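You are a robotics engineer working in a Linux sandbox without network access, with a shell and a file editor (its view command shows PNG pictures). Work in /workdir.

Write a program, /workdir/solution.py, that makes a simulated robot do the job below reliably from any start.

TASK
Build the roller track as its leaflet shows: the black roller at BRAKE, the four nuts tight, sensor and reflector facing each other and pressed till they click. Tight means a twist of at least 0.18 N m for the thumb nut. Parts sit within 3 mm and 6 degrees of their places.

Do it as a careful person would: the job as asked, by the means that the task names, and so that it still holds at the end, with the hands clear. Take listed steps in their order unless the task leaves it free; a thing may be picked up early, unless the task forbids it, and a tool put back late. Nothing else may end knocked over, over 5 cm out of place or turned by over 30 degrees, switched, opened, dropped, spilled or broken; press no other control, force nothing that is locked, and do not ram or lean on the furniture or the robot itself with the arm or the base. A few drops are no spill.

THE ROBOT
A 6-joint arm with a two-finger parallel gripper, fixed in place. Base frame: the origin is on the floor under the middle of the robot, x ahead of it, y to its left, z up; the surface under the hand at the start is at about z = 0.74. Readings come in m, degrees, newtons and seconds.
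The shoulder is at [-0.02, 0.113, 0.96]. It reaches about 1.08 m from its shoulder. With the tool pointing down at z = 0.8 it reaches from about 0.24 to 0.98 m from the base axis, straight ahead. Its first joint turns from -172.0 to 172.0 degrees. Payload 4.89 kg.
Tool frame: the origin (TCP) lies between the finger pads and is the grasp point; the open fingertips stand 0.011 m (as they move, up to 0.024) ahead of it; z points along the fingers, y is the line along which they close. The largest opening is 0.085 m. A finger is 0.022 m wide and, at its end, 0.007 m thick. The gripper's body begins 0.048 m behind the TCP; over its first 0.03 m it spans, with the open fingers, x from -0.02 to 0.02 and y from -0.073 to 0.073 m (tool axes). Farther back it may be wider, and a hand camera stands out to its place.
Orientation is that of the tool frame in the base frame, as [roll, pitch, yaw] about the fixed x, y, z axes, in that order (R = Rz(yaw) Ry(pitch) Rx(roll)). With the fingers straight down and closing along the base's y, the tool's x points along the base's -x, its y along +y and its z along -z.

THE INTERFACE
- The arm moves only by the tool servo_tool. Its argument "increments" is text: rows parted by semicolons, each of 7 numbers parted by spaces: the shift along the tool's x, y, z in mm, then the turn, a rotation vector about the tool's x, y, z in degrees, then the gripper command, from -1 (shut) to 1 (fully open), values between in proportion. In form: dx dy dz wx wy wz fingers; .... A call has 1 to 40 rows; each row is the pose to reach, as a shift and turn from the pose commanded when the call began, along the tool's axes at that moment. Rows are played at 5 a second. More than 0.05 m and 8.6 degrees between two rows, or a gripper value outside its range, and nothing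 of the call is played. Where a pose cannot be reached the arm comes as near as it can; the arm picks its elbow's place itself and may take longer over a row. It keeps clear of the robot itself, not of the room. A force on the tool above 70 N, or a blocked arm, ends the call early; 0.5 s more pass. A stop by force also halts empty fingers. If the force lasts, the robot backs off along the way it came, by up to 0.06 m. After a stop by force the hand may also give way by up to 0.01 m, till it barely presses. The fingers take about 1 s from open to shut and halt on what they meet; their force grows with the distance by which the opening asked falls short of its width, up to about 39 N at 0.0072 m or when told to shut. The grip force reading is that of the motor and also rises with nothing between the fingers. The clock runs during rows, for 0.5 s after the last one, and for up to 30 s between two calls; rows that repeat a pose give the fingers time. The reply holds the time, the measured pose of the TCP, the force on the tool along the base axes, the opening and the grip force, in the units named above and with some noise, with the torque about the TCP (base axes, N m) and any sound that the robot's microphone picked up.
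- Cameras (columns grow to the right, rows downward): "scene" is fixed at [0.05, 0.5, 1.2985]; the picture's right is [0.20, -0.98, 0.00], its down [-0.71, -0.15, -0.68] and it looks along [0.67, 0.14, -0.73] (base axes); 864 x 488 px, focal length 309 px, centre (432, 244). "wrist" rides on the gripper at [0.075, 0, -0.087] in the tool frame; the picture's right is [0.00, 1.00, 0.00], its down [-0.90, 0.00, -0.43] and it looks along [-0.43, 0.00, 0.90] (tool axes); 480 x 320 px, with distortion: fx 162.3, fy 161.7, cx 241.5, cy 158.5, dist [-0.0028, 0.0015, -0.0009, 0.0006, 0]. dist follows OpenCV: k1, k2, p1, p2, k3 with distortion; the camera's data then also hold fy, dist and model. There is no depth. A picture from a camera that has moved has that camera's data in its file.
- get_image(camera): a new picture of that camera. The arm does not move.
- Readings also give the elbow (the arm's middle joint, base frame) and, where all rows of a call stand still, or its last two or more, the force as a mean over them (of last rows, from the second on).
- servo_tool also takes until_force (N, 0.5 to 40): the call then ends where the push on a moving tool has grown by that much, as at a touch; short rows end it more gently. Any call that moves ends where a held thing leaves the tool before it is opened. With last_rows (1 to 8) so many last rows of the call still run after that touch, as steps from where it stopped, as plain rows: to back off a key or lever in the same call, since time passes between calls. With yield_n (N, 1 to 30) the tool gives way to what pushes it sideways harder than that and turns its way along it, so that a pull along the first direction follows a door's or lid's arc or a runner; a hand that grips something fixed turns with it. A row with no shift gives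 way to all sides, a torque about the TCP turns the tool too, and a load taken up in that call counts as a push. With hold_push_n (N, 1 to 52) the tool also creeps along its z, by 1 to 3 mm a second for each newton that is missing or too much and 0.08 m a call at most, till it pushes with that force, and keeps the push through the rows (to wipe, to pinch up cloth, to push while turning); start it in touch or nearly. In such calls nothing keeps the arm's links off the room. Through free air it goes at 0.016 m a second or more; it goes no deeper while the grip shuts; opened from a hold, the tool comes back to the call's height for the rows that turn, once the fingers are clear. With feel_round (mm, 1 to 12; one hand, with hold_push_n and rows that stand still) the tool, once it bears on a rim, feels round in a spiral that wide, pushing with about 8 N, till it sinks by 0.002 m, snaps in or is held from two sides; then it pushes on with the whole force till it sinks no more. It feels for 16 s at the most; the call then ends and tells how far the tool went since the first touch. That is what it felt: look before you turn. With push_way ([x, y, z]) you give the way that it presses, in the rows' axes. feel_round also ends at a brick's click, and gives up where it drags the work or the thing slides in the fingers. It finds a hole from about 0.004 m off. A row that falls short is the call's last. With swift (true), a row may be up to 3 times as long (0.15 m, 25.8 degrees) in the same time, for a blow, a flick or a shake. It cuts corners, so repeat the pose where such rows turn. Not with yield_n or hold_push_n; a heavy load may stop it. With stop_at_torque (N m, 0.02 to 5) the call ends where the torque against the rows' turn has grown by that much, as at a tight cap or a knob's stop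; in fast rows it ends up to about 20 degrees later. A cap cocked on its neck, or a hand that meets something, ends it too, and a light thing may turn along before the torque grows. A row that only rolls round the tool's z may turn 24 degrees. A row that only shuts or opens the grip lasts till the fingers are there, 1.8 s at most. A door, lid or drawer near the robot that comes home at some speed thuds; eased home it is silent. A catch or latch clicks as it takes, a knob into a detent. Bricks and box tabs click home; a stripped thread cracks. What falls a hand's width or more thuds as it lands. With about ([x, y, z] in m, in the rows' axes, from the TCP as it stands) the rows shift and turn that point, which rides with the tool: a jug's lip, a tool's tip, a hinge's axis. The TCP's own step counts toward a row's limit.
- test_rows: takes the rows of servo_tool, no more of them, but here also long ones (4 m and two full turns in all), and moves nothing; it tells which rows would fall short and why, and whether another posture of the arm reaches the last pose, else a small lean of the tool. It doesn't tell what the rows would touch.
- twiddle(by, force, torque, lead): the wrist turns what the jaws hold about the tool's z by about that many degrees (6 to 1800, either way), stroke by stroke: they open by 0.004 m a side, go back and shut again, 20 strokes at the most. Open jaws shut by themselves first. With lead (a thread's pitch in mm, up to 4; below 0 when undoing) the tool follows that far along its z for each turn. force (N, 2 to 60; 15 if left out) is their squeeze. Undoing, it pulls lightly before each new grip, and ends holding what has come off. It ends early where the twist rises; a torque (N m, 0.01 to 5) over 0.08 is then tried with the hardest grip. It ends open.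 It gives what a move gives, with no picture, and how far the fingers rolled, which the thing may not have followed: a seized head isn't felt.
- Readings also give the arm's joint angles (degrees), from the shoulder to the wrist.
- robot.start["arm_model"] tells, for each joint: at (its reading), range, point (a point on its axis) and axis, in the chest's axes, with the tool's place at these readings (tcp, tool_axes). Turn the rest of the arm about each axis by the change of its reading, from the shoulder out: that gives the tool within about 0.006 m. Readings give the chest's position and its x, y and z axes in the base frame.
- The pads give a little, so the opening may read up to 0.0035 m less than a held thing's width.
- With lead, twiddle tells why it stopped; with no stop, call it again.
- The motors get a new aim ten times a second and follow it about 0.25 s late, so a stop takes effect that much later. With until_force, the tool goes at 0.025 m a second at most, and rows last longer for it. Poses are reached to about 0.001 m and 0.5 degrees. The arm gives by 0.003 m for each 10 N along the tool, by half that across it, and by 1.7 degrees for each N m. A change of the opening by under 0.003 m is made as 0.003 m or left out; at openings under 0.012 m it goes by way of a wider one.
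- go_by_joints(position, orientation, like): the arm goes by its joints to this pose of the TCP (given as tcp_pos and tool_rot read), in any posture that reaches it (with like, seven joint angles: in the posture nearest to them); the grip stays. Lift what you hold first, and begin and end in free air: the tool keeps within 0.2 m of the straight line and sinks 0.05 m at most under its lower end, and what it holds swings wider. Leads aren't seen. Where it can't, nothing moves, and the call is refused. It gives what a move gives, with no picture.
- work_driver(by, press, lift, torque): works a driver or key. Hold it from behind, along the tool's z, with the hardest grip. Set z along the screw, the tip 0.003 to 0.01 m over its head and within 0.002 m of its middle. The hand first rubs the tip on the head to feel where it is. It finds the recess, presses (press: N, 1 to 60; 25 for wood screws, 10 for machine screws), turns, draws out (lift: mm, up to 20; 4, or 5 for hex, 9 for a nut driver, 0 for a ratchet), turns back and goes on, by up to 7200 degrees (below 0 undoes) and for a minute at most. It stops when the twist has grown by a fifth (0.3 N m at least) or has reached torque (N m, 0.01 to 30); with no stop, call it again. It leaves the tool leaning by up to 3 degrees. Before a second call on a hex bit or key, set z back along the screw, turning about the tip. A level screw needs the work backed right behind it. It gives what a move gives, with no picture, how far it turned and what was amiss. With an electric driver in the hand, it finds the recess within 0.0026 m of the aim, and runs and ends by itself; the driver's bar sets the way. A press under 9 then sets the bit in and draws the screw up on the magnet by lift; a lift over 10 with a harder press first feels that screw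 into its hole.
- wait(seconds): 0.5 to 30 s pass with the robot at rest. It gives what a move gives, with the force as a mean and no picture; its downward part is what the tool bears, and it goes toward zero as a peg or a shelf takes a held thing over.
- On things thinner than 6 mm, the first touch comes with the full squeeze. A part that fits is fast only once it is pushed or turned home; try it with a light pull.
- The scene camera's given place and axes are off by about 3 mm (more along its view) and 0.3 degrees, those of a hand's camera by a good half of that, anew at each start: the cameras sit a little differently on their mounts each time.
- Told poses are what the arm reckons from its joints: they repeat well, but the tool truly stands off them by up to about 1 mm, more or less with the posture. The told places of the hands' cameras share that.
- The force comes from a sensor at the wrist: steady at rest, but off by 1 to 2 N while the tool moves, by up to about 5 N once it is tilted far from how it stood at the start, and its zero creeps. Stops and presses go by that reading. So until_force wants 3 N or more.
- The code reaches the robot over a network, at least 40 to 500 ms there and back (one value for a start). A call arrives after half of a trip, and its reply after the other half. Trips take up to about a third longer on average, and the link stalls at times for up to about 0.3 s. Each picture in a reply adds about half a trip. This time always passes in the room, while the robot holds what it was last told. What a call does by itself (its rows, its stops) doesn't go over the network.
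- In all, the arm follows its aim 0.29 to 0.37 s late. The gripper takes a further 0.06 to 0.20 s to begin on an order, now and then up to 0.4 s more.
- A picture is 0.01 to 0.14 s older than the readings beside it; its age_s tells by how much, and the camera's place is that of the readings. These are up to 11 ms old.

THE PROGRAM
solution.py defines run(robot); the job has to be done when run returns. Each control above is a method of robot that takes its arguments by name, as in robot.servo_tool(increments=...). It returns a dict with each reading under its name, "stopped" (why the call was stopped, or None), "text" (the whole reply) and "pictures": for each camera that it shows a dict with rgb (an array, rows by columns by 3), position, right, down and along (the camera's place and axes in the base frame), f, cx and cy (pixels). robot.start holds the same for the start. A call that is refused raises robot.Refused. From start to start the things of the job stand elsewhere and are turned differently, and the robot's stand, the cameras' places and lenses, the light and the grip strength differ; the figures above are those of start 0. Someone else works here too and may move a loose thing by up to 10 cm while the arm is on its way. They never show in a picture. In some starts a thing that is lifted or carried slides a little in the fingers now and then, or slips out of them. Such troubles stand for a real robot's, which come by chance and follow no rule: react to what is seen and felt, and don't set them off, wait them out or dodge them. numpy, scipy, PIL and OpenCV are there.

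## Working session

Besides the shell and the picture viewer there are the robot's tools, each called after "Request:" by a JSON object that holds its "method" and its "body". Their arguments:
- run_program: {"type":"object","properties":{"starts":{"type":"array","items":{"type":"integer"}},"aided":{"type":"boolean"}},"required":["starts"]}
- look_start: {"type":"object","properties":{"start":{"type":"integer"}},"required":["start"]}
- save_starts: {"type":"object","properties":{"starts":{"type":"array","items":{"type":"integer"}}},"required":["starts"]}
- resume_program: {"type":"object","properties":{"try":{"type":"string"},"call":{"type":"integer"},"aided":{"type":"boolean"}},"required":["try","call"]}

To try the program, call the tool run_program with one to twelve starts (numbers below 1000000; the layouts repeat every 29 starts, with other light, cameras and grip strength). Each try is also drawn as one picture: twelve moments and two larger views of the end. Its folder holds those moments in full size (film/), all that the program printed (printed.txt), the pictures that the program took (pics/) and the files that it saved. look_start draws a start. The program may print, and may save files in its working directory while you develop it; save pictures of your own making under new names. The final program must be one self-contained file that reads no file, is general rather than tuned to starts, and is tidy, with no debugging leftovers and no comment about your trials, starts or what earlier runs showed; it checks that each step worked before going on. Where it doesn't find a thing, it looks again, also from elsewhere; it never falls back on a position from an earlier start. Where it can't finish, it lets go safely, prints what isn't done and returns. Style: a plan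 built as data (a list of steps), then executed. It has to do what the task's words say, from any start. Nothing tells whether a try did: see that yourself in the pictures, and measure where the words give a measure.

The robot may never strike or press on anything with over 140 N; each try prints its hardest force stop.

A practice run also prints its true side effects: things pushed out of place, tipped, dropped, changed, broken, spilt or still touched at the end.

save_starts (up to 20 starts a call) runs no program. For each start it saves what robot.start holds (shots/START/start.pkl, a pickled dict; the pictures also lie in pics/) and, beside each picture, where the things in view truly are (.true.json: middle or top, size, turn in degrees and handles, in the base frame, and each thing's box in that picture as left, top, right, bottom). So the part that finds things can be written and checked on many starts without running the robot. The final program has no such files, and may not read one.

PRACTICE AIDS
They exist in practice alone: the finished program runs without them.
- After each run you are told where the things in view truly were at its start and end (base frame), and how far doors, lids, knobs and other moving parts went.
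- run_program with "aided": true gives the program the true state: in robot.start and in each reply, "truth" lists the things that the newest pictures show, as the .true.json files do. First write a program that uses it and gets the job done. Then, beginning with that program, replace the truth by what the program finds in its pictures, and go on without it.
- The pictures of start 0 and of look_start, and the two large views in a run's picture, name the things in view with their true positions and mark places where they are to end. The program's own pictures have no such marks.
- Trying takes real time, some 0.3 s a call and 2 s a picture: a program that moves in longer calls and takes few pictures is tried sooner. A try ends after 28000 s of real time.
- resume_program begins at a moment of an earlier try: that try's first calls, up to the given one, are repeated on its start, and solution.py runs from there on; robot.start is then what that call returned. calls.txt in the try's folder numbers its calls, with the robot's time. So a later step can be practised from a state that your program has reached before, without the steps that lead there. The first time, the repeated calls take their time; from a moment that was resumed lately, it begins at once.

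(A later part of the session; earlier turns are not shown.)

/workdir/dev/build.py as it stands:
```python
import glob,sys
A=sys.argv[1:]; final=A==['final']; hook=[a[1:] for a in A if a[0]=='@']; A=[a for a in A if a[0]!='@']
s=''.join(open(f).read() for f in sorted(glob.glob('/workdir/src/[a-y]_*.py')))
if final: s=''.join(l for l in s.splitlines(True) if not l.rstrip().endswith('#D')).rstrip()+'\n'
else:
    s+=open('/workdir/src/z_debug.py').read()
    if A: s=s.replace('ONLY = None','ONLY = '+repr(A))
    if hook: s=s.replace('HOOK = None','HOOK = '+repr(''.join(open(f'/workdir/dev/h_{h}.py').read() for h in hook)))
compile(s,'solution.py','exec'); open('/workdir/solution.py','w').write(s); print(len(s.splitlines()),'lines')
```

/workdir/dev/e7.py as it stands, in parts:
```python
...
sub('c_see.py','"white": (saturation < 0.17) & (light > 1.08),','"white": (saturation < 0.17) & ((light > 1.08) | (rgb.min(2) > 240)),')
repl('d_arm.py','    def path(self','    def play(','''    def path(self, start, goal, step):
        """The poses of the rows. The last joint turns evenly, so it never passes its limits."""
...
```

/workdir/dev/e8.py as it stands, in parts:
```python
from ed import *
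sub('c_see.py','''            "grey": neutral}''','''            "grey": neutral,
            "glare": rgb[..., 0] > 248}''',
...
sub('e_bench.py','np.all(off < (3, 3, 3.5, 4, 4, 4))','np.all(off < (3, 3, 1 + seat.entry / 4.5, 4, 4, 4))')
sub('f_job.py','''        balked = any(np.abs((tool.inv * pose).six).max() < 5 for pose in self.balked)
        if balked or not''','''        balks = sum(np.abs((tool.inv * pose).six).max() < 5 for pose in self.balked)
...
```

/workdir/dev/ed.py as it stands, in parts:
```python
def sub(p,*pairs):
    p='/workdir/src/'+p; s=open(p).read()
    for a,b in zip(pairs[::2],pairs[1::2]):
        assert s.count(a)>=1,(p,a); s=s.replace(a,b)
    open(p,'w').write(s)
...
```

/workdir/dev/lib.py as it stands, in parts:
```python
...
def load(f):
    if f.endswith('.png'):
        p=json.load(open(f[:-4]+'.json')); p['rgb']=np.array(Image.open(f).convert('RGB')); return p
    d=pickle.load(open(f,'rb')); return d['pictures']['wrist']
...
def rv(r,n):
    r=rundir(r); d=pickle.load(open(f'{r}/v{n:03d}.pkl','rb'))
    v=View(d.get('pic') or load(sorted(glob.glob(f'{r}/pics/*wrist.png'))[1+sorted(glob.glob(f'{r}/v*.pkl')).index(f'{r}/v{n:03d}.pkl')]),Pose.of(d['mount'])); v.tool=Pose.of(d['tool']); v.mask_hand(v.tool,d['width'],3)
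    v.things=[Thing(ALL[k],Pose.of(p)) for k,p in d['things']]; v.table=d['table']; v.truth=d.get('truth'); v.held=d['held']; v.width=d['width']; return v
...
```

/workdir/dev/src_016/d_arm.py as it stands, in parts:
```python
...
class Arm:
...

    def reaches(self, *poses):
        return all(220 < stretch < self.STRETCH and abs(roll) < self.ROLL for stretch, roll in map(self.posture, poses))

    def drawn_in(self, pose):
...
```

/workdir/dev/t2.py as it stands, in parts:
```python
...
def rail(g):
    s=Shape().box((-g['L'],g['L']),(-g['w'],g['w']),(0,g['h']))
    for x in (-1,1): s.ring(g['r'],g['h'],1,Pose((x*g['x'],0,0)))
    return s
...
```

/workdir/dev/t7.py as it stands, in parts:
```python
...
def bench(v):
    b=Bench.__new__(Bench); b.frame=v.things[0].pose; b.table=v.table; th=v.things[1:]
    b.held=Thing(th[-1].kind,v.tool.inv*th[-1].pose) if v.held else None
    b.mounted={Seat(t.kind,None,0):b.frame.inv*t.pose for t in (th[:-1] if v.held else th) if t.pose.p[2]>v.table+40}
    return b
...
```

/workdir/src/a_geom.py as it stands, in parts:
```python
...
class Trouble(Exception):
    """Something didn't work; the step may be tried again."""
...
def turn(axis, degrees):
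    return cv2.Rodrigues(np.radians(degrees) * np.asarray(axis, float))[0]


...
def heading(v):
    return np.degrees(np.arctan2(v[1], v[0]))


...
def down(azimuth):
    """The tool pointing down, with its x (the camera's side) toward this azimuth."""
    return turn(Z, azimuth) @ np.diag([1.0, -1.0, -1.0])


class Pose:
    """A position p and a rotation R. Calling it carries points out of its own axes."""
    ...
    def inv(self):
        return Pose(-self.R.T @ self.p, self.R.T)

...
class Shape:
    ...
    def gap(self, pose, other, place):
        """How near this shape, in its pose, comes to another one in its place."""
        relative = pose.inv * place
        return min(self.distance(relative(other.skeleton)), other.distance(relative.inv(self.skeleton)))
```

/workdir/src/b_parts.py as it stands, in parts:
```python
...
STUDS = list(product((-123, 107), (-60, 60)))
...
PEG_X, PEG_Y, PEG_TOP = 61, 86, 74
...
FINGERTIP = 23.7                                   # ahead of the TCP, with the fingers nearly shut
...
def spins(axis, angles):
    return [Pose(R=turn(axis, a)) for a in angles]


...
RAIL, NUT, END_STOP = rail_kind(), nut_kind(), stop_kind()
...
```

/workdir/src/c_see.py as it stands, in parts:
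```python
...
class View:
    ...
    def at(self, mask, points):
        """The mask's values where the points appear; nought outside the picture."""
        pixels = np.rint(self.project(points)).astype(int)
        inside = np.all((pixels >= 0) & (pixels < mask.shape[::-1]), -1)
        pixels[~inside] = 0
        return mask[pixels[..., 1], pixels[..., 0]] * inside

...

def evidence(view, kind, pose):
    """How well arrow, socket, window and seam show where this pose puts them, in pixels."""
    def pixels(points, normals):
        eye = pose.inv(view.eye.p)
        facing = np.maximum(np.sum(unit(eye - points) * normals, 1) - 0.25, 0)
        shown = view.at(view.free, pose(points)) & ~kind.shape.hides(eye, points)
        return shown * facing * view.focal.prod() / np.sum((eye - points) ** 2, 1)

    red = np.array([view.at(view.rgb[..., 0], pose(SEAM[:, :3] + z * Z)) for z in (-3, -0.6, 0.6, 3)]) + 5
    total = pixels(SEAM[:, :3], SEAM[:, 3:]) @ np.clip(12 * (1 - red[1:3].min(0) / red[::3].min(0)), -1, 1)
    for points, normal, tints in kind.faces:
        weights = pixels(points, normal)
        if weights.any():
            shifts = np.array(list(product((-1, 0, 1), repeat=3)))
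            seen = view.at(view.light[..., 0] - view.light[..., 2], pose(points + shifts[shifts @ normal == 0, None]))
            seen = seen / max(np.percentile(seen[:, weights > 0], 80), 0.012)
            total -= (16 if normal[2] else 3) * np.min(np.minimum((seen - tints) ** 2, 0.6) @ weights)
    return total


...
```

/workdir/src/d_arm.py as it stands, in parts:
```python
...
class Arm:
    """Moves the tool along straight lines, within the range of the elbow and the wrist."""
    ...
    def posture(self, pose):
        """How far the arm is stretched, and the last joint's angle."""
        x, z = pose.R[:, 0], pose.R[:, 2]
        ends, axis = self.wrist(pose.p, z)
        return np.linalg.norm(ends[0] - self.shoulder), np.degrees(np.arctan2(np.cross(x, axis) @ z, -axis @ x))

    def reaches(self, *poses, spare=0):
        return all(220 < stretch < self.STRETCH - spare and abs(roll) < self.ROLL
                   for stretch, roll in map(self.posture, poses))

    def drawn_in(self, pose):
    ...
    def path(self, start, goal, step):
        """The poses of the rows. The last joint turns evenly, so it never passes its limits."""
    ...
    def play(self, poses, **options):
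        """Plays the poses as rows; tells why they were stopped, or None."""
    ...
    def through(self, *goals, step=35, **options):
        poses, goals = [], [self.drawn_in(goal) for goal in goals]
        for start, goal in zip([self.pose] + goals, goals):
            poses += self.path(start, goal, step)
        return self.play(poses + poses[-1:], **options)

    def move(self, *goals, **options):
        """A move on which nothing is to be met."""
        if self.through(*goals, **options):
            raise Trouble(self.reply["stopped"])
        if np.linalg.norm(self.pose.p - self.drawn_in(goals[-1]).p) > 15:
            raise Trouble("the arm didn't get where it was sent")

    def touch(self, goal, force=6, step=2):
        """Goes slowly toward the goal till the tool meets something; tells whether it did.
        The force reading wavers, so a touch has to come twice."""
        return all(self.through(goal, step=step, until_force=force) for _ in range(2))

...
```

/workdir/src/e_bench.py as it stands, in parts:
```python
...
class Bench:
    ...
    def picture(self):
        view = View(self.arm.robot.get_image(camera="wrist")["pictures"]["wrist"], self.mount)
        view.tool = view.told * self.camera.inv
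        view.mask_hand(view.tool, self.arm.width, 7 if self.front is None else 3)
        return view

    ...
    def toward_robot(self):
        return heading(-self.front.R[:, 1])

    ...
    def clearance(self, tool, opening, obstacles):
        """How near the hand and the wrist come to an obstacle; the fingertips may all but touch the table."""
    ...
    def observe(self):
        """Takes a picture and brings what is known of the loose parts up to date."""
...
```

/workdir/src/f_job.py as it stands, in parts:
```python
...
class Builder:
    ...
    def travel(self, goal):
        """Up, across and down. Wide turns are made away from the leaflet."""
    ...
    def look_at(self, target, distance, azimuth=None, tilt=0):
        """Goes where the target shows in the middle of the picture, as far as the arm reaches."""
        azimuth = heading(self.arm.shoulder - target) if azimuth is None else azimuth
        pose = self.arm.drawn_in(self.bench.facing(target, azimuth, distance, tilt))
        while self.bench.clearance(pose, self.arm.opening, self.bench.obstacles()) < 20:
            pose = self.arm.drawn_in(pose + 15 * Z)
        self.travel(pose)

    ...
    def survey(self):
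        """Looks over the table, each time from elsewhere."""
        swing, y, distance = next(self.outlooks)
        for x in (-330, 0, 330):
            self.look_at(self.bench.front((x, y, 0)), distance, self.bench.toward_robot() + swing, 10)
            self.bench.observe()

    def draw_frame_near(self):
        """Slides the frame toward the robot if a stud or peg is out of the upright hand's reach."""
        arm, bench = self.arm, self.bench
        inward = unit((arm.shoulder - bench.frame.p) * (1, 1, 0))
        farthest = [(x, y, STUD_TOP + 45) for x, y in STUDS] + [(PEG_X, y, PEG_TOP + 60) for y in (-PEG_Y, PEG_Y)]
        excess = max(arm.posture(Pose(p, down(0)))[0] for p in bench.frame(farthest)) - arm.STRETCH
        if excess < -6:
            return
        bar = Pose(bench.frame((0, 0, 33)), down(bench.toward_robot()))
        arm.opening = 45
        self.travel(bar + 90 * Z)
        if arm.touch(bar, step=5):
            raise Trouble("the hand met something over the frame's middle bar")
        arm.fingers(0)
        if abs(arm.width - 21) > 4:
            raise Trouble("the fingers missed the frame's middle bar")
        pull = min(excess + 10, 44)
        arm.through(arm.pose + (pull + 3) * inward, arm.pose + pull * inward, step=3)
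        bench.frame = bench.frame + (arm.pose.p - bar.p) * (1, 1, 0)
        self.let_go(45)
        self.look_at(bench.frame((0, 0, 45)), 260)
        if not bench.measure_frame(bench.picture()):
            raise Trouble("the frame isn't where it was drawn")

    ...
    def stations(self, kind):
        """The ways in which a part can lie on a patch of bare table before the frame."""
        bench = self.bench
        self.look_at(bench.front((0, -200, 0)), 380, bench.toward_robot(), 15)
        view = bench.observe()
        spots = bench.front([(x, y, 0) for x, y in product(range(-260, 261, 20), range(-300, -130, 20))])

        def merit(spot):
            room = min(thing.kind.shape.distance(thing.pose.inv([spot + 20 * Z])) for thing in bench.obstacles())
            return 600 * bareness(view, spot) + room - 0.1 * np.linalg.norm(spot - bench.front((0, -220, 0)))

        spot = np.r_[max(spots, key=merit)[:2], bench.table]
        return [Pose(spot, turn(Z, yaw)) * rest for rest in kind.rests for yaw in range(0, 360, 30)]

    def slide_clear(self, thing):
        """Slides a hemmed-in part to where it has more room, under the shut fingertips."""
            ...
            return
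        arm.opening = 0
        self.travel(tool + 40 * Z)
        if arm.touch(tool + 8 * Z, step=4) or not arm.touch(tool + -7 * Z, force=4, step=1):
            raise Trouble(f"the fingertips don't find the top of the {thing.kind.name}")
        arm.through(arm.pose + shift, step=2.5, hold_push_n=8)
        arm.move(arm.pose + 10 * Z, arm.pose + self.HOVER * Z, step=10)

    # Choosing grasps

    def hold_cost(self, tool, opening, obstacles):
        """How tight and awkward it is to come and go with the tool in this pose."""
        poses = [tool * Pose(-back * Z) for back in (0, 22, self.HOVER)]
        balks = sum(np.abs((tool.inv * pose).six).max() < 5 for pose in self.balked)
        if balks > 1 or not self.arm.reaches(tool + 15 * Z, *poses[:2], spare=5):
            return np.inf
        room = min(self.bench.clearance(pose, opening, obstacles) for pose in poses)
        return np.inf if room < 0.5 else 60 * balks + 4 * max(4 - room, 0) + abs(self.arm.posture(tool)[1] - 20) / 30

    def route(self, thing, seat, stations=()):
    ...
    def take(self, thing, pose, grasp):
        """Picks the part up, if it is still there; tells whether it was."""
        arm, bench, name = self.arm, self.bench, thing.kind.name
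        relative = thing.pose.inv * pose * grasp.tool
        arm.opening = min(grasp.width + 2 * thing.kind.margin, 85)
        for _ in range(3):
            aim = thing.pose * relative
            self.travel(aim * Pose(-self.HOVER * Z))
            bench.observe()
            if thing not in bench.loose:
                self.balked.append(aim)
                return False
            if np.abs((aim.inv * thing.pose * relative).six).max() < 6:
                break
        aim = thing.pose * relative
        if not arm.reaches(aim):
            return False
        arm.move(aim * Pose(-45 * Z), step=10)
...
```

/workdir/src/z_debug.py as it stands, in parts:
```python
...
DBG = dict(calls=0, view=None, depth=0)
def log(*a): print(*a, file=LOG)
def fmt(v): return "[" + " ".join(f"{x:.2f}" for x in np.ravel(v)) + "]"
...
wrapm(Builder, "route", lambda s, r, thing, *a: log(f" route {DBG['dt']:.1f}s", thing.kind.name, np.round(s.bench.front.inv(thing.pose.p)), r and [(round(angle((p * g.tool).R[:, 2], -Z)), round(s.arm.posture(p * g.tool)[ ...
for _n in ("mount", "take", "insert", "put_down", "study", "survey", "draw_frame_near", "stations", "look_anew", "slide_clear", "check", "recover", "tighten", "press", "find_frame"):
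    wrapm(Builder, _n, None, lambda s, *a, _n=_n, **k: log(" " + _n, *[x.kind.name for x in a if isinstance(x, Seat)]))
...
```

```bash
cd /workdir/dev; cat > t60.py <<'E'
from lib import *
import types
rows=[]
for s in sorted(map(int,os.listdir('/workdir/shots'))):
    d=pickle.load(open(f'/workdir/shots/{s}/start.pkl','rb'))
    T=json.load(open(glob.glob(f'/workdir/shots/{s}/pics/*scene.true.json')[0]))['things']
    arm=Arm(types.SimpleNamespace(start=d))
    t=[t for t in T if t['name']=='track frame'][0]; F=Pose([*1000*np.array(t['centre'][:2]),740],turn(Z,t['yaw']))
    st=max(arm.posture(Pose(F((x,y,102)),down(0)))[0] for x,y in STUDS)
    pg=max(arm.posture(Pose(F((PEG_X,y,106)),down(0)))[0] for y in (-86,86))
    rows.append((s%29,round(st),round(pg),tuple(np.round(arm.shoulder)),round(np.linalg.norm((F.p-arm.shoulder)[:2])),round(heading(F.p-arm.shoulder)),t['yaw']))
for r in sorted(set(rows),key=lambda r:-r[1]): print(r)
E
python3 t60.py | head -50; python3 - <<'E'
import pickle
d=pickle.load(open('/workdir/shots/1/start.pkl','rb')); print(d['arm_model'])
E
```

```text
(1, 843, 834, (np.float64(60.0), np.float64(-0.0), np.float64(960.0)), 856, 53, -47.0)
(1, 842, 833, (np.float64(60.0), np.float64(0.0), np.float64(960.0)), 856, 53, -47.0)
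(27, 832, 823, (np.float64(60.0), np.float64(0.0), np.float64(960.0)), 845, 52, -48.0)
(8, 818, 838, (np.float64(60.0), np.float64(0.0), np.float64(960.0)), 847, 43, -44.0)
(20, 813, 832, (np.float64(60.0), np.float64(0.0), np.float64(960.0)), 840, 43, -43.0)
(7, 803, 784, (np.float64(60.0), np.float64(0.0), np.float64(960.0)), 810, 54, -49.0)
(7, 803, 784, (np.float64(60.0), np.float64(0.0), np.float64(960.0)), 811, 54, -49.0)
(7, 803, 785, (np.float64(60.0), np.float64(-0.0), np.float64(960.0)), 811, 54, -49.0)
(7, 802, 784, (np.float64(60.0), np.float64(0.0), np.float64(960.0)), 810, 54, -49.0)
(4, 798, 818, (np.float64(60.0), np.float64(0.0), np.float64(960.0)), 826, 39, -48.0)
(4, 798, 817, (np.float64(60.0), np.float64(0.0), np.float64(960.0)), 826, 39, -48.0)
(4, 797, 817, (np.float64(60.0), np.float64(-0.0), np.float64(960.0)), 826, 39, -48.0)
(28, 786, 796, (np.float64(60.0), np.float64(0.0), np.float64(960.0)), 811, 41, -52.0)
(28, 785, 795, (np.float64(60.0), np.float64(0.0), np.float64(960.0)), 810, 41, -52.0)
(28, 785, 796, (np.float64(60.0), np.float64(0.0), np.float64(960.0)), 811, 41, -52.0)
(10, 782, 802, (np.float64(60.0), np.float64(-0.0), np.float64(960.0)), 811, 41, -46.0)
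(10, 782, 802, (np.float64(60.0), np.float64(0.0), np.float64(960.0)), 810, 41, -46.0)
(2, 780, 791, (np.float64(60.0), np.float64(0.0), np.float64(960.0)), 806, 42, 135.0)
(26, 765, 785, (np.float64(60.0), np.float64(0.0), np.float64(960.0)), 793, 42, -45.0)
(26, 764, 784, (np.float64(60.0), np.float64(0.0), np.float64(960.0)), 792, 42, -45.0)
(17, 764, 783, (np.float64(60.0), np.float64(0.0), np.float64(960.0)), 792, 43, -44.0)
(26, 764, 784, (np.float64(60.0), np.float64(-0.0), np.float64(960.0)), 793, 42, -45.0)
(17, 763, 783, (np.float64(60.0), np.float64(0.0), np.float64(960.0)), 792, 43, -44.0)
(21, 762, 783, (np.float64(60.0), np.float64(0.0), np.float64(960.0)), 793, 43, -45.0)
(16, 757, 776, (np.float64(60.0), np.float64(0.0), np.float64(960.0)), 785, 50, 137.0)
(12, 754, 775, (np.float64(60.0), np.float64(0.0), np.float64(960.0)), 785, 50, -38.0)
(25, 746, 767, (np.float64(60.0), np.float64(0.0), np.float64(960.0)), 778, 43, -46.0)
(25, 745, 766, (np.float64(60.0), np.float64(0.0), np.float64(960.0)), 777, 43, -46.0)
(0, 743, 744, (np.float64(60.0), np.float64(0.0), np.float64(960.0)), 762, 51, -45.0)
(0, 742, 744, (np.float64(60.0), np.float64(0.0), np.float64(960.0)), 762, 51, -45.0)
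(22, 739, 757, (np.float64(60.0), np.float64(0.0), np.float64(960.0)), 765, 39, -47.0)
(22, 738, 757, (np.float64(60.0), np.float64(0.0), np.float64(960.0)), 765, 39, -47.0)
(15, 736, 737, (np.float64(60.0), np.float64(0.0), np.float64(960.0)), 755, 55, -41.0)
(19, 728, 742, (np.float64(60.0), np.float64(0.0), np.float64(960.0)), 755, 52, -40.0)
(19, 728, 743, (np.float64(60.0), np.float64(-0.0), np.float64(960.0)), 756, 52, -40.0)
(14, 724, 735, (np.float64(60.0), np.float64(0.0), np.float64(960.0)), 749, 43, -50.0)
(14, 723, 734, (np.float64(60.0), np.float64(-0.0), np.float64(960.0)), 749, 43, -50.0)
(9, 721, 727, (np.float64(60.0), np.float64(0.0), np.float64(960.0)), 743, 49, -46.0)
(9, 721, 726, (np.float64(60.0), np.float64(-0.0), np.float64(960.0)), 743, 49, -46.0)
(18, 712, 708, (np.float64(60.0), np.float64(0.0), np.float64(960.0)), 728, 56, -42.0)
(18, 712, 709, (np.float64(60.0), np.float64(-0.0), np.float64(960.0)), 728, 56, -42.0)
(24, 709, 727, (np.float64(60.0), np.float64(0.0), np.float64(960.0)), 739, 44, -46.0)
(24, 708, 727, (np.float64(60.0), np.float64(-0.0), np.float64(960.0)), 738, 44, -46.0)
(24, 708, 726, (np.float64(60.0), np.float64(0.0), np.float64(960.0)), 738, 44, -46.0)
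(13, 708, 700, (np.float64(60.0), np.float64(-0.0), np.float64(960.0)), 721, 50, -49.0)
(13, 707, 702, (np.float64(60.0), np.float64(0.0), np.float64(960.0)), 722, 50, -48.0)
(6, 706, 724, (np.float64(60.0), np.float64(0.0), np.float64(960.0)), 732, 47, -39.0)
(6, 706, 725, (np.float64(60.0), np.float64(0.0), np.float64(960.0)), 733, 47, -39.0)
(6, 706, 725, (np.float64(60.0), np.float64(0.0), np.float64(960.0)), 732, 47, -39.0)
(11, 703, 720, (np.float64(60.0), np.float64(-0.0), np.float64(960.0)), 725, 43, -41.0)
{'at': [47.4, 12.49, 0.0, 82.84, 95.32, 89.99, 47.51], 'range': [[-170.0, 170.0], [-95.0, 112.0], [0.0, 0.0], [2.0, 164.0], [-66.0, 273.0], [-170.0, 170.0], [-175.0, 175.0]], 'point': [[0.06, 0.0, 0.0], [-0.0416, 0.0934, 0.0], [-0.0416, 0.0934, 0.0], [0.117, 0.0724, 0.4149], [0.3812, 0.3597, 0.3786], [0.2878, 0.4456, 0.3786], [0.3554, 0.5192, 0.2785]], 'axis': [[0.0, 0.0, 1.0], [-0.7361, 0.6769, 0.0], [0.0, 0.0, 0.0], [-0.7361, 0.6769, 0.0], [0.7361, -0.6769, 0.0], [-0.6769, -0.7361, 0.0001], [-0.0002, 0.0001, -1.0]], 'slides': [False, False, False, False, False, False, False], 'tcp': [0.3554, 0.5193, 0.1365], 'tool_axes': [[-1.0, 0.002, 0.0002], [0.002, 1.0, 0.0001], [-0.0002, 0.0001, -1.0]]}
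```

```bash
cd /workdir/dev; cat > t61.py <<'E'
from lib import *
import re
out=[]
for r in sorted(glob.glob('/workdir/runs/03[67]_*')+glob.glob('/workdir/runs/029_*')):
    if not os.path.exists(r+'/log.txt'): continue
    L=open(r+'/log.txt').read()
    for m in re.finditer(r' route [\d.]+s guide rail.*\n take\n.*\n.*\n +#(\d+) picture',L):
        v=rv(os.path.basename(r),int(m.group(1)))
        t=min([t for t in v.things if t.kind is RAIL],key=lambda t:np.linalg.norm(t.pose.p-v.tool.p))
        x=115*np.sign(t.pose.inv(v.eye.p)[0])
        b=v.at(v.rgb[...,2],t.pose([(x+d,0,8) for d in range(-14,15)]))
        out.append((round(float(b[10:19].min()/np.median(b)),2),round(float(np.median(b))),int(np.argmin(b))-14,os.path.basename(r),m.group(1)))
out.sort()
print(len(out)); print(*out[:3],*out[-14:],sep='\n')
E
python3 t61.py
```

```text
59
(0.02, 186, 0, '037_start2007', '170')
(0.02, 194, 1, '037_start2009', '212')
(0.03, 200, 0, '037_start2007', '150')
(0.16, 245, 1, '036_start31', '171')
(0.16, 246, -1, '036_start1053', '152')
(0.19, 240, 0, '036_start62', '169')
(0.2, 245, 0, '036_start1053', '172')
(0.2, 254, 0, '036_start1092', '205')
(0.21, 254, -1, '036_start1092', '185')
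(0.21, 254, 0, '036_start31', '149')
(0.28, 255, -1, '036_start1092', '148')
(nan, 0, -14, '036_start61', '185')
(1.0, 245, -12, '037_start2005', '278')
(1.0, 255, -9, '037_start2005', '234')
(1.0, 255, -3, '037_start2005', '190')
(1.0, 255, 0, '037_start2005', '212')
(1.0, 255, 12, '037_start2005', '256')/workdir/dev/t61.py:12: RuntimeWarning: invalid value encountered in scalar divide
  out.append((round(float(b[10:19].min()/np.median(b)),2),round(float(np.median(b))),int(np.argmin(b))-14,os.path.basename(r),m.group(1)))
```

```bash
cd /workdir/dev; cat ed.py; python3 - <<'E'
from ed import *
sub('f_job.py','''        pull = min(excess + 10, 44)
        arm.through(arm.pose + (pull + 3) * inward, arm.pose + pull * inward, step=3)
''','''        arm.through(arm.pose + min(excess + 14, 47) * inward, step=3)
''',
'''        if balks > 1 or not self.arm.reaches(tool + 15 * Z, *poses[:2], spare=5):
            return np.inf
        room = min(self.bench.clearance(pose, opening, obstacles) for pose in poses)
        return np.inf if room < 0.5 else 60 * balks + 4 * max(4 - room, 0) + abs(self.arm.posture(tool)[1] - 20) / 30
''','''        if balks > 1 or not self.arm.reaches(tool + 15 * Z, *poses[:2]):
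            return np.inf
        room = min(self.bench.clearance(pose, opening, obstacles) for pose in poses)
        stretch, roll = self.arm.posture(tool + 15 * Z)
        cost = 60 * (balks + (stretch > self.arm.STRETCH - 5)) + 4 * max(4 - room, 0) + abs(roll - 20) / 30
        return np.inf if room < 0.5 else cost
''',
'''            bench.observe()
            if thing not in bench.loose:
                self.balked.append(aim)
                return False
''','''            view = bench.observe()
            if thing not in bench.loose:
                self.balked.append(aim)
                return False
''',
'''        aim = thing.pose * relative
        if not arm.reaches(aim):
            return False
''','''        if thing.kind is RAIL and not hole_shows(view, thing.pose):
            self.roll_over(thing)
            return False
        aim = thing.pose * relative
        if not arm.reaches(aim):
            return False
''',
'''    # Choosing grasps
''','''    def roll_over(self, rail):
        """Rolls a rail off its side: the shut fingertips push its upper edge up and over."""
        arm, obstacles, ways = self.arm, self.bench.obstacles(but=rail), []
        for side, x, azimuth in product(spins(Z, (0, 180)), (0, -40, 40), (90, -90)):
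            edge = rail.pose * side * Pose((x, 8, -8))
            arc = [(0, -22, 11.5)] + [turn(X, -a) @ (0, -16, 11.5) for a in range(0, 66, 5)]
            tools = [edge * Pose(np.add(point, (0, -11, FINGERTIP)), down(azimuth)) for point in arc]
            rolled = rail.pose + 16 * edge.R[:, 1]
            room = min(RAIL.shape.gap(rolled, other.kind.shape, other.pose) for other in obstacles)
            ways.append((self.hold_cost(tools[0], 0, obstacles) + 20 * max(5 - room, 0) + abs(x) / 4, tools, rolled))
        cost, tools, rolled = min(ways, key=lambda way: way[0])
        if cost > 100:
            return self.slide_clear(rail)
        arm.opening = 0
        self.travel(tools[0] + 40 * Z)
        if arm.touch(tools[0], step=4):
            self.balked.append(tools[0])
            raise Trouble("the fingertips met something beside the guide rail")
        arm.play(tools)
        arm.move(arm.pose + self.HOVER * Z, step=10)
        rail.pose = rolled

    # Choosing grasps
''')
sub('d_arm.py','''    def reaches(self, *poses, spare=0):
        return all(220 < stretch < self.STRETCH - spare and abs(roll) < self.ROLL
                   for stretch, roll in map(self.posture, poses))
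''','''    def reaches(self, *poses):
        return all(220 < stretch < self.STRETCH and abs(roll) < self.ROLL for stretch, roll in map(self.posture, poses))
''')
sub('c_see.py','''def evidence(view, kind, pose):
''','''def hole_shows(view, rail):
    """Whether a rail's top has a dark spot where its nearer hole should be."""
    x = 115 * np.sign(rail.inv(view.eye.p)[0])
    shades = view.at(view.rgb[..., 2], rail([(x + shift, 0, 8) for shift in range(-14, 15)]))
    return shades[8:-8].min() <= 0.65 * np.median(shades)


def evidence(view, kind, pose):
''')
E
grep -n "spare" ../src/*.py
cat > h_roll.py <<'E'
def roll_test(self):
    for rail in [t for t in self.bench.loose if t.kind is RAIL]:
        self.look_at(rail.pose.p, 260, self.bench.toward_robot()); self.bench.observe()
        self.roll_over(rail)
        self.look_at(rail.pose.p, 260, self.bench.toward_robot()); v = self.bench.observe()
        log("ROLLED", hole_shows(v, rail.pose), rail in self.bench.loose)
_plan0 = plan
def plan():
    P = _plan0()
    return P[:4] + [("roll", roll_test)] + [s for s in P if "rail" in s[0] or "nut 2" in s[0]]
E
sed -i 's/"slide_clear", "check"/"slide_clear", "roll_over", "check"/' ../src/z_debug.py
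python3 build.py @roll
```

```text
def sub(p,*pairs):
    p='/workdir/src/'+p; s=open(p).read()
    for a,b in zip(pairs[::2],pairs[1::2]):
        assert s.count(a)>=1,(p,a); s=s.replace(a,b)
    open(p,'w').write(s)
def repl(p,start,end,new):
    p='/workdir/src/'+p; s=open(p).read(); i=s.index(start); j=s.index(end,i+len(start)) if end else len(s)
    open(p,'w').write(s[:i]+new+s[j:])
1600 lines
```

Request:
{"method": "run_program", "body": {"starts": [2002,2005,2004], "aided": true}}

```text
start 2002: the program ran to its end; ended at 394 s after 117 calls; force stops 0; side effects: none; picture: runs/038_start2002/film.png
truly, at the start (base frame, m): track frame middle [0.576, 0.683, 0.784], turned -47.0 degrees; black brake roller middle [0.268, 0.886, 0.761], turned -7.0 degrees; blue roller middle [0.149, 0.9, 0.761], turned -7.0 degrees; blue roller middle [0.209, 0.893, 0.761], turned -7.0 degrees; blue roller middle [0.328, 0.879, 0.761], turned -7.0 degrees; blue roller middle [0.813, 0.538, 0.761], turned -42.0 degrees; blue roller middle [0.857, 0.498, 0.761], turned -42.0 degrees; blue roller middle [0.902, 0.458, 0.761], turned -42.0 degrees; guide rail middle [0.4, 0.513, 0.748], turned -44.0 degrees; guide rail middle [0.464, 0.542, 0.748], turned 128.0 degrees; end stop middle [0.524, 0.356, 0.758], turned -66.0 degrees; thumb nut middle [0.28, 0.705, 0.747], turned -65.0 degrees; thumb nut middle [0.644, 0.349, 0.747], turned -66.0 degrees; thumb nut middle [0.244, 0.646, 0.747], turned 127.0 degrees; light sensor middle [0.694, 0.396, 0.751], turned 25.0 degrees; reflector middle [0.663, 0.431, 0.75], turned -31.0 degrees
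truly, at the end (base frame, m): track frame middle [0.549, 0.65, 0.784], turned -47.0 degrees; black brake roller middle [0.268, 0.886, 0.761], turned -7.0 degrees; blue roller middle [0.149, 0.9, 0.761], turned -7.0 degrees; blue roller middle [0.209, 0.893, 0.761], turned -7.0 degrees; blue roller middle [0.328, 0.879, 0.761], turned -7.0 degrees; blue roller middle [0.813, 0.538, 0.761], turned -42.0 degrees; blue roller middle [0.857, 0.498, 0.761], turned -42.0 degrees; blue roller middle [0.902, 0.458, 0.761], turned -42.0 degrees; guide rail middle [0.499, 0.615, 0.808], turned -47.0 degrees; guide rail middle [0.587, 0.697, 0.808], turned 133.0 degrees; end stop middle [0.524, 0.356, 0.758], turned -66.0 degrees; thumb nut middle [0.509, 0.781, 0.823], turned -83.0 degrees; thumb nut middle [0.644, 0.349, 0.747], turned -66.0 degrees; thumb nut middle [0.244, 0.646, 0.747], turned 127.0 degrees; light sensor middle [0.694, 0.396, 0.751], turned 25.0 degrees; reflector middle [0.663, 0.431, 0.75], turned -31.0 degrees
The roller track is built.

start 2005: the program ran to its end; ended at 478 s after 123 calls; force stops 0; side effects: none; picture: runs/038_start2005/film.png
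truly, at the start (base frame, m): track frame middle [0.704, 0.517, 0.784], turned -48.0 degrees; black brake roller middle [0.501, 0.754, 0.761], turned -32.0 degrees; blue roller middle [0.4, 0.819, 0.761], turned -32.0 degrees; blue roller middle [0.451, 0.787, 0.761], turned -32.0 degrees; blue roller middle [0.552, 0.722, 0.761], turned -32.0 degrees; blue roller middle [0.931, 0.384, 0.761], turned -48.0 degrees; blue roller middle [0.971, 0.34, 0.761], turned -48.0 degrees; blue roller middle [1.011, 0.295, 0.761], turned -48.0 degrees; guide rail middle [0.511, 0.388, 0.748], turned -43.0 degrees; guide rail middle [0.503, 0.479, 0.748], turned -45.0 degrees; end stop middle [0.808, 0.033, 0.758], turned 37.0 degrees; thumb nut middle [0.359, 0.524, 0.747], turned -66.0 degrees; thumb nut middle [0.859, 0.124, 0.747], turned -107.0 degrees; thumb nut middle [0.404, 0.68, 0.747], turned 172.0 degrees; thumb nut middle [0.765, 0.16, 0.747], turned 3.0 degrees; light sensor middle [0.743, 0.266, 0.751], turned -175.0 degrees
truly, at the end (base frame, m): track frame middle [0.689, 0.505, 0.784], turned -48.0 degrees; black brake roller middle [0.501, 0.754, 0.761], turned -32.0 degrees; blue roller middle [0.4, 0.819, 0.761], turned -32.0 degrees; blue roller middle [0.451, 0.787, 0.761], turned -32.0 degrees; blue roller middle [0.552, 0.722, 0.761], turned -32.0 degrees; blue roller middle [0.931, 0.384, 0.761], turned -48.0 degrees; blue roller middle [0.971, 0.34, 0.761], turned -48.0 degrees; blue roller middle [1.011, 0.295, 0.761], turned -48.0 degrees; guide rail middle [0.728, 0.551, 0.808], turned -48.0 degrees; guide rail middle [0.638, 0.47, 0.808], turned -48.0 degrees; end stop middle [0.808, 0.033, 0.758], turned 37.0 degrees; thumb nut middle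 [0.65, 0.636, 0.823], turned -100.0 degrees; thumb nut middle [0.859, 0.124, 0.747], turned -107.0 degrees; thumb nut middle [0.404, 0.68, 0.747], turned 172.0 degrees; thumb nut middle [0.765, 0.16, 0.747], turned 3.0 degrees; light sensor middle [0.743, 0.266, 0.751], turned -175.0 degrees
The roller track is built.

start 2004: the program ran to its end; ended at 373 s after 115 calls; force stops 0; side effects: none; picture: runs/038_start2004/film.png
truly, at the start (base frame, m): track frame middle [0.604, 0.46, 0.784], turned 129.0 degrees; black brake roller middle [0.385, 0.729, 0.761], turned -40.0 degrees; blue roller middle [0.292, 0.806, 0.761], turned -40.0 degrees; blue roller middle [0.338, 0.768, 0.761], turned -40.0 degrees; blue roller middle [0.431, 0.691, 0.761], turned -40.0 degrees; blue roller middle [0.8, 0.312, 0.761], turned -49.0 degrees; blue roller middle [0.839, 0.267, 0.761], turned -49.0 degrees; blue roller middle [0.878, 0.221, 0.761], turned -49.0 degrees; guide rail middle [0.475, 0.323, 0.748], turned -44.0 degrees; guide rail middle [0.491, 0.357, 0.748], turned -46.0 degrees; end stop middle [0.985, 0.136, 0.758], turned 76.0 degrees; thumb nut middle [0.252, 0.534, 0.747], turned 144.0 degrees; thumb nut middle [0.717, 0.042, 0.747], turned 135.0 degrees; thumb nut middle [0.324, 0.54, 0.747], turned 142.0 degrees; thumb nut middle [0.679, 0.105, 0.747], turned -152.0 degrees; light sensor middle [0.643, 0.184, 0.751], turned 91.0 degrees
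truly, at the end (base frame, m): track frame middle [0.604, 0.46, 0.784], turned 129.0 degrees; black brake roller middle [0.385, 0.729, 0.761], turned -40.0 degrees; blue roller middle [0.292, 0.806, 0.761], turned -40.0 degrees; blue roller middle [0.338, 0.768, 0.761], turned -40.0 degrees; blue roller middle [0.431, 0.691, 0.761], turned -40.0 degrees; blue roller middle [0.8, 0.312, 0.761], turned -49.0 degrees; blue roller middle [0.839, 0.267, 0.761], turned -49.0 degrees; blue roller middle [0.878, 0.221, 0.761], turned -49.0 degrees; guide rail middle [0.562, 0.416, 0.808], turned -51.0 degrees; guide rail middle [0.655, 0.49, 0.808], turned -51.0 degrees; end stop middle [0.985, 0.136, 0.758], turned 76.0 degrees; thumb nut middle [0.252, 0.534, 0.747], turned 144.0 degrees; thumb nut middle [0.717, 0.042, 0.747], turned 135.0 degrees; thumb nut middle [0.635, 0.326, 0.823], turned 93.0 degrees; thumb nut middle [0.679, 0.105, 0.747], turned -152.0 degrees; light sensor middle [0.643, 0.184, 0.751], turned 91.0 degrees
The roller track is built.
```

```bash
cd /workdir/runs; for s in 2002 2005 2004; do echo "--- $s"; awk '/== roll/{f=1} f' 038_start$s/log.txt | grep -E "ROLLED|roll_over|slide|TROUBLE|held|==|observe|route" | cut -c1-150; done; awk '/roll_over/{f=1} f' 038_start2005/log.txt | head -16 | cut -c1-150
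```

```text
--- 2002
== roll
  observe 0.2s 16 new: gone:
 roll_over
  observe 0.7s 16 new: gone:
ROLLED False True
  observe 0.6s 16 new: gone:
 roll_over
  observe 0.6s 16 new: guide rail[  25 -170    8]0.89(0.75, 0.97, 1.0) gone: guide rail[  26 -158    8]0.98(0.83, 1.0, 1.0)
ROLLED False False
== put on guide rail 1
 route 0.1s guide rail [  25. -170.    8.] [(0, 97, 0), (0, 93, 0)]
  observe 0.1s 16 new: gone:
  held 0.99 0.92 [-0.04 0.83 0.27 0.00 0.27 0.26]
  held 0.98 0.93 [-0.01 0.82 -0.05 0.00 -0.04 0.27]
== put on guide rail 2
 route 0.1s guide rail [   3. -246.    8.] [(0, 91, 0), (0, 93, 0)]
  observe 0.1s 15 new: gone:
  held 0.99 0.91 [-0.28 0.86 0.12 0.00 -0.19 0.15]
  held 1.0 0.92 [-0.30 0.86 -0.11 0.00 -0.20 0.15]
   #78 t160 servo {'hold_push_n': 12, 'feel_round': 3, 'push_way': [-0.005235963831419579, 0.0034906035662377187, 0.9999801999887294]} 5 p [-34.47 -60
== start thumb nut 2
  observe 0.3s 14 new: thumb nut[-220 -198    8]0.94(0.91, 0.95, 1.0) gone:
  observe 0.1s 14 new: gone:
  observe 0.3s 14 new: gone:
 route 0.7s thumb nut [-220. -197.    8.] [(0, 26, 0.0), (0, 24, 0.0)]
  observe 0.3s 14 new: gone:
  held 0.65 0.92 [-0.55 0.52 0.10 -0.00 0.00 0.00]
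  held 0.49 0.94 [-0.51 0.55 0.08 -0.00 0.00 -0.00]
== tighten thumb nut 2
--- 2005
== roll
  observe 0.3s 17 new: gone:
 roll_over
  observe 0.6s 17 new: guide rail[ -33 -235    7]0.87(0.7, 1.0, 0.95) gone: guide rail[ -32 -247    7]1.00(0.77, 0.96, 1.0)
ROLLED False False
  observe 0.2s 17 new: gone:
 roll_over
  observe 0.5s 17 new: gone:
ROLLED False True
== put on guide rail 1
 route 0.1s guide rail [ -33. -235.    7.] [(0, 72, 0), (0, 80, 0)]
  observe 0.3s 16 new: gone: guide rail[-106 -189    7]0.50(0.94, 0.93, 1.0)
  held 0.93 0.9 [0.31 0.57 -0.20 0.00 -0.65 0.07]
  held 0.98 0.92 [0.32 0.58 0.26 0.00 -0.62 0.07]
== put on guide rail 2
  observe 0.2s 16 new: guide rail[ -43 -153    7]0.89(0.68, 1.0, 1.0) gone:
  observe 0.3s 16 new: gone:
  observe 0.2s 16 new: gone:
 route 0.1s guide rail [ -42. -155.    7.] [(0, 77, 0), (0, 79, 0)]
  observe 0.2s 16 new: gone:
  held 1.0 0.92 [0.40 0.60 0.06 0.00 -0.89 0.02]
  held 0.97 0.93 [0.38 0.60 0.12 0.00 -0.86 0.02]
== start thumb nut 2
  observe 0.1s 15 new: thumb nut[-237 -254   12]0.91(0.89, 0.91, 1.0) gone:
  observe 0.2s 15 new: gone:
  observe 0.1s 15 new: gone:
 route 0.7s thumb nut [-236. -253.    7.] [(0, 16, 0.0), (0, 26, 0.0)]
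  observe 0.1s 15 new: gone:
  held 0.78 0.95 [0.34 0.39 0.08 -0.00 -0.00 0.00]
  held 0.76 0.92 [0.40 0.34 0.10 -0.00 -0.00 0.00]
== tighten thumb nut 2
--- 2004
== roll
  observe 0.3s 16 new: thumb nut[ 327 -160    8]0.85(0.66, 0.95, 1.0) gone: thumb nut[ 316 -166   14]0.55(0.68, 0.9, 1.0)
 roll_over
 slide_clear
  observe 0.3s 16 new: thumb nut[-288 -222    8]0.85(0.82, 0.86, 1.0) gone: thumb nut[-285 -223    8]0.48(0.77, 1.0, 1.0)
  observe 0.5s 16 new: guide rail[  -8 -222    9]0.86(0.76, 0.91, 1.0) gone: guide rail[  23 -184    9]0.95(0.75, 0.97, 1.0)
ROLLED False False
  observe 0.2s 16 new: gone:
 roll_over
  observe 0.5s 16 new: guide rail[   6 -154    9]0.83(0.69, 0.93, 0.95) gone: guide rail[   7 -166    9]0.95(0.88, 1.0, 1.0)
ROLLED False False
== put on guide rail 1
 route 0.1s guide rail [  -8. -222.    9.] [(0, 73, 0), (0, 81, 0)]
  observe 0.3s 16 new: gone:
  held 1.0 0.91 [0.65 -0.24 -0.68 -0.00 -0.23 -0.06]
  held 1.0 0.94 [0.64 -0.22 -0.87 -0.00 -0.22 -0.07]
== put on guide rail 2
 route 0.1s guide rail [   6. -154.    9.] [(0, 74, 0), (0, 82, 0)]
  observe 0.1s 15 new: gone:
  held 1.0 0.91 [0.07 -0.21 -0.60 -0.00 -0.26 -0.08]
  held 1.0 0.94 [0.10 -0.21 -0.52 -0.00 -0.13 -0.08]
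   #74 t144 servo {'hold_push_n': 12, 'feel_round': 3, 'push_way': [-0.010471784116245792, -0.005235676740200788, 0.9999314623645434]} 5 p [18.32 -60.
== start thumb nut 2
  observe 0.3s 14 new: thumb nut[-242 -164    8]0.92(0.76, 1.0, 1.0) gone:
  observe 0.1s 14 new: gone:
  observe 0.3s 14 new: thumb nut[-282 -223    8]0.81(0.87, 0.78, 1.0) gone: thumb nut[-287 -221    8]0.65(0.82, 0.86, 1.0)
 route 0.7s thumb nut [-242. -163.    8.] [(0, 17, 0.0), (0, 24, 0.0)]
  observe 0.2s 14 new: gone:
  held 0.86 0.87 [0.29 -0.24 0.24 -0.00 0.00 -0.00]
  held 0.78 0.88 [0.42 -0.24 0.22 0.00 0.00 -0.00]
== tighten thumb nut 2
 roll_over
   #31 t80 servo  6 p [-35.87 -185.82 75.54] F [-0.3 -0.1 -0.1] w 0.0 
        err [-0.00 -0.19 -0.34 0.10 -0.20 0.10]
   #32 t83 servo {'until_force': 6} 12 p [-36.99 -186.02 35.04] F [ 0.1 -0.1  0.5] w 0.0 
        err [0.09 0.95 0.16 0.10 -0.20 0.10]
   #33 t88 servo  15 p [-33.01 -211.10 43.34] F [ 0.2  0.2 -0.3] w 0.0 
   #34 t91 servo  9 p [-32.97 -211.80 113.24] F [-0.3 -0.2 -0.4] w 0.0 
        err [0.71 0.04 0.10 0.00 0.00 0.00]
   #35 t93 servo  5 p [-31.92 -262.30 155.54] F [ 0.1  0.  -0.1] w 0.0 
        err [-0.58 -0.09 -0.13 -0.20 0.10 0.35]
   #36 picture
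  observe 0.6s 17 new: guide rail[ -33 -235    7]0.87(0.7, 1.0, 0.95) gone: guide rail[ -32 -247    7]1.00(0.77, 0.96, 1.0)
ROLLED False False
   #37 t96 servo  6 p [-106.23 -191.81 154.94] F [-0.2 -0.4  0. ] w 0.0 
        err [-0.04 0.65 0.47 -0.00 -0.10 -0.25]
   #38 picture
```

```bash
cd /workdir/dev; cat > h_roll2.py <<'E'
def roll_test(self):
    arm, bench = self.arm, self.bench
    rails = sorted([t for t in bench.loose if t.kind is RAIL], key=lambda t: bench.front.inv(t.pose.p)[1])
    rail = rails[0]
    def state(tag):
        bench.picture()
        t = min([x for x in DBG["truth"] if "rail" in x["name"]], key=lambda x: np.linalg.norm(1000 * np.array(x["centre"]) - edge.p))
        log("ST", tag, fmt(edge.inv(1000 * np.array(t["centre"]))), t.get("foot_top_z"), t["tilt"], "tip", fmt(edge.inv(arm.pose((0, 0, FINGERTIP)))), np.round(edge.R.T @ arm.reply["force"], 1))
    for mode in ("push", "steep", "top3", "top6"):
        bench.loose = [t for t in bench.loose if t.kind is not RAIL]
        self.look_at(rail.pose.p, 300, bench.toward_robot()); bench.observe()
        rail = min([t for t in bench.loose if t.kind is RAIL], key=lambda t: np.linalg.norm(t.pose.p - rail.pose.p))
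        side = max(spins(Z, (0, 180)), key=lambda s: ((rail.pose * s).R[:, 1] @ bench.front.R[:, 1]) * (1 if mode in ("push", "top3") else -1))
        edge = rail.pose * side * Pose((0, 8, -8))
        R = down(bench.toward_robot()); az = 90 if edge.R[:, 1] @ R[:, 0] > 0 else -90
        if mode == "push": arc = [(0, -22, 11.5)] + [turn(X, -a) @ (0, -16, 11.5) for a in range(0, 66, 8)]; off = -11
        if mode == "steep": arc = [(0, -22, 12)] + [turn(X, -a) @ (0, -16, 12 + a / 20) for a in range(0, 66, 8)]; off = -11
        if mode[:3] == "top":
            d = int(mode[3]); arc = [(0, -d, 20)] + [turn(X, -a) @ (0, -d, 16) - 1.2 * Z for a in range(0, 76, 8)] + [(0, 30, 16)]; off = 11
        tools = [edge * Pose(np.add(p, (0, off, FINGERTIP)), down(az)) for p in arc]
        arm.opening = 0
        self.travel(tools[0] + 40 * Z); arm.touch(tools[0], step=4); state(mode)
        for t in tools[1:]:
            arm.play([t, t]); state(mode)
        arm.move(arm.pose + 70 * Z, step=10); state("end")
_plan0 = plan
def plan():
    P = _plan0()
    return P[:3] + [("roll", roll_test)]
E
python3 build.py @roll2
```

```text
1600 lines
```

Request:
{"method": "run_program", "body": {"starts": [2007], "aided": true}}

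```text
start 2007: the program ran to its end; ended at 216 s after 215 calls; force stops 0; side effects: none; picture: runs/039_start2007/film.png
truly, at the start (base frame, m): track frame middle [0.558, 0.537, 0.784], turned -39.0 degrees; black brake roller middle [0.364, 0.831, 0.761], turned -61.0 degrees; blue roller middle [0.307, 0.936, 0.761], turned -61.0 degrees; blue roller middle [0.335, 0.884, 0.761], turned -61.0 degrees; blue roller middle [0.393, 0.778, 0.761], turned -61.0 degrees; blue roller middle [0.778, 0.362, 0.761], turned -67.0 degrees; blue roller middle [0.801, 0.307, 0.761], turned -67.0 degrees; blue roller middle [0.824, 0.251, 0.761], turned -67.0 degrees; guide rail middle [0.432, 0.31, 0.748], turned -40.0 degrees; guide rail middle [0.419, 0.454, 0.748], turned -43.0 degrees; end stop middle [0.702, 0.123, 0.758], turned 134.0 degrees; thumb nut middle [0.247, 0.549, 0.747], turned 121.0 degrees; thumb nut middle [0.891, 0.149, 0.747], turned 135.0 degrees; thumb nut middle [0.306, 0.49, 0.747], turned 173.0 degrees; thumb nut middle [0.669, 0.173, 0.747], turned 11.0 degrees; light sensor middle [0.656, 0.298, 0.751], turned 72.0 degrees
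truly, at the end (base frame, m): track frame middle [0.558, 0.537, 0.784], turned -39.0 degrees; black brake roller middle [0.364, 0.831, 0.761], turned -61.0 degrees; blue roller middle [0.307, 0.936, 0.761], turned -61.0 degrees; blue roller middle [0.335, 0.884, 0.761], turned -61.0 degrees; blue roller middle [0.393, 0.778, 0.761], turned -61.0 degrees; blue roller middle [0.778, 0.362, 0.761], turned -67.0 degrees; blue roller middle [0.801, 0.307, 0.761], turned -67.0 degrees; blue roller middle [0.824, 0.251, 0.761], turned -67.0 degrees; guide rail middle [0.408, 0.285, 0.748], turned -26.0 degrees; guide rail middle [0.419, 0.454, 0.748], turned -43.0 degrees; end stop middle [0.702, 0.123, 0.758], turned 134.0 degrees; thumb nut middle [0.247, 0.549, 0.747], turned 121.0 degrees; thumb nut middle [0.891, 0.149, 0.747], turned 135.0 degrees; thumb nut middle [0.306, 0.49, 0.747], turned 173.0 degrees; thumb nut middle [0.669, 0.173, 0.747], turned 11.0 degrees; light sensor middle [0.656, 0.298, 0.751], turned 72.0 degrees
roll: the arm didn't get where it was sent
n) or any(works(name, [Builder.recover], action) for _ in range(RETRIES))):
                                   ~~~^^^^^^^^^^^^^^^^^^^^^^^^^^^^^^^^^^^^^^^^^^^^^^^^^^^^^^^^^^^^^^^^
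  File "solution.py", line 1526, in <genexpr>
    if not (works(name, action) or any(works(name, [Builder.recover], action) for _ in range(RETRIES))):
                                       ~~~~~^^^^^^^^^^^^^^^^^^^^^^^^^^^^^^^^^
  File "solution.py", line 1518, in works
    action(builder, *arguments)
    ~~~~~~^^^^^^^^^^^^^^^^^^^^^
  File "<string>", line 12, in roll_test
ValueError: min() iterable argument is empty
```

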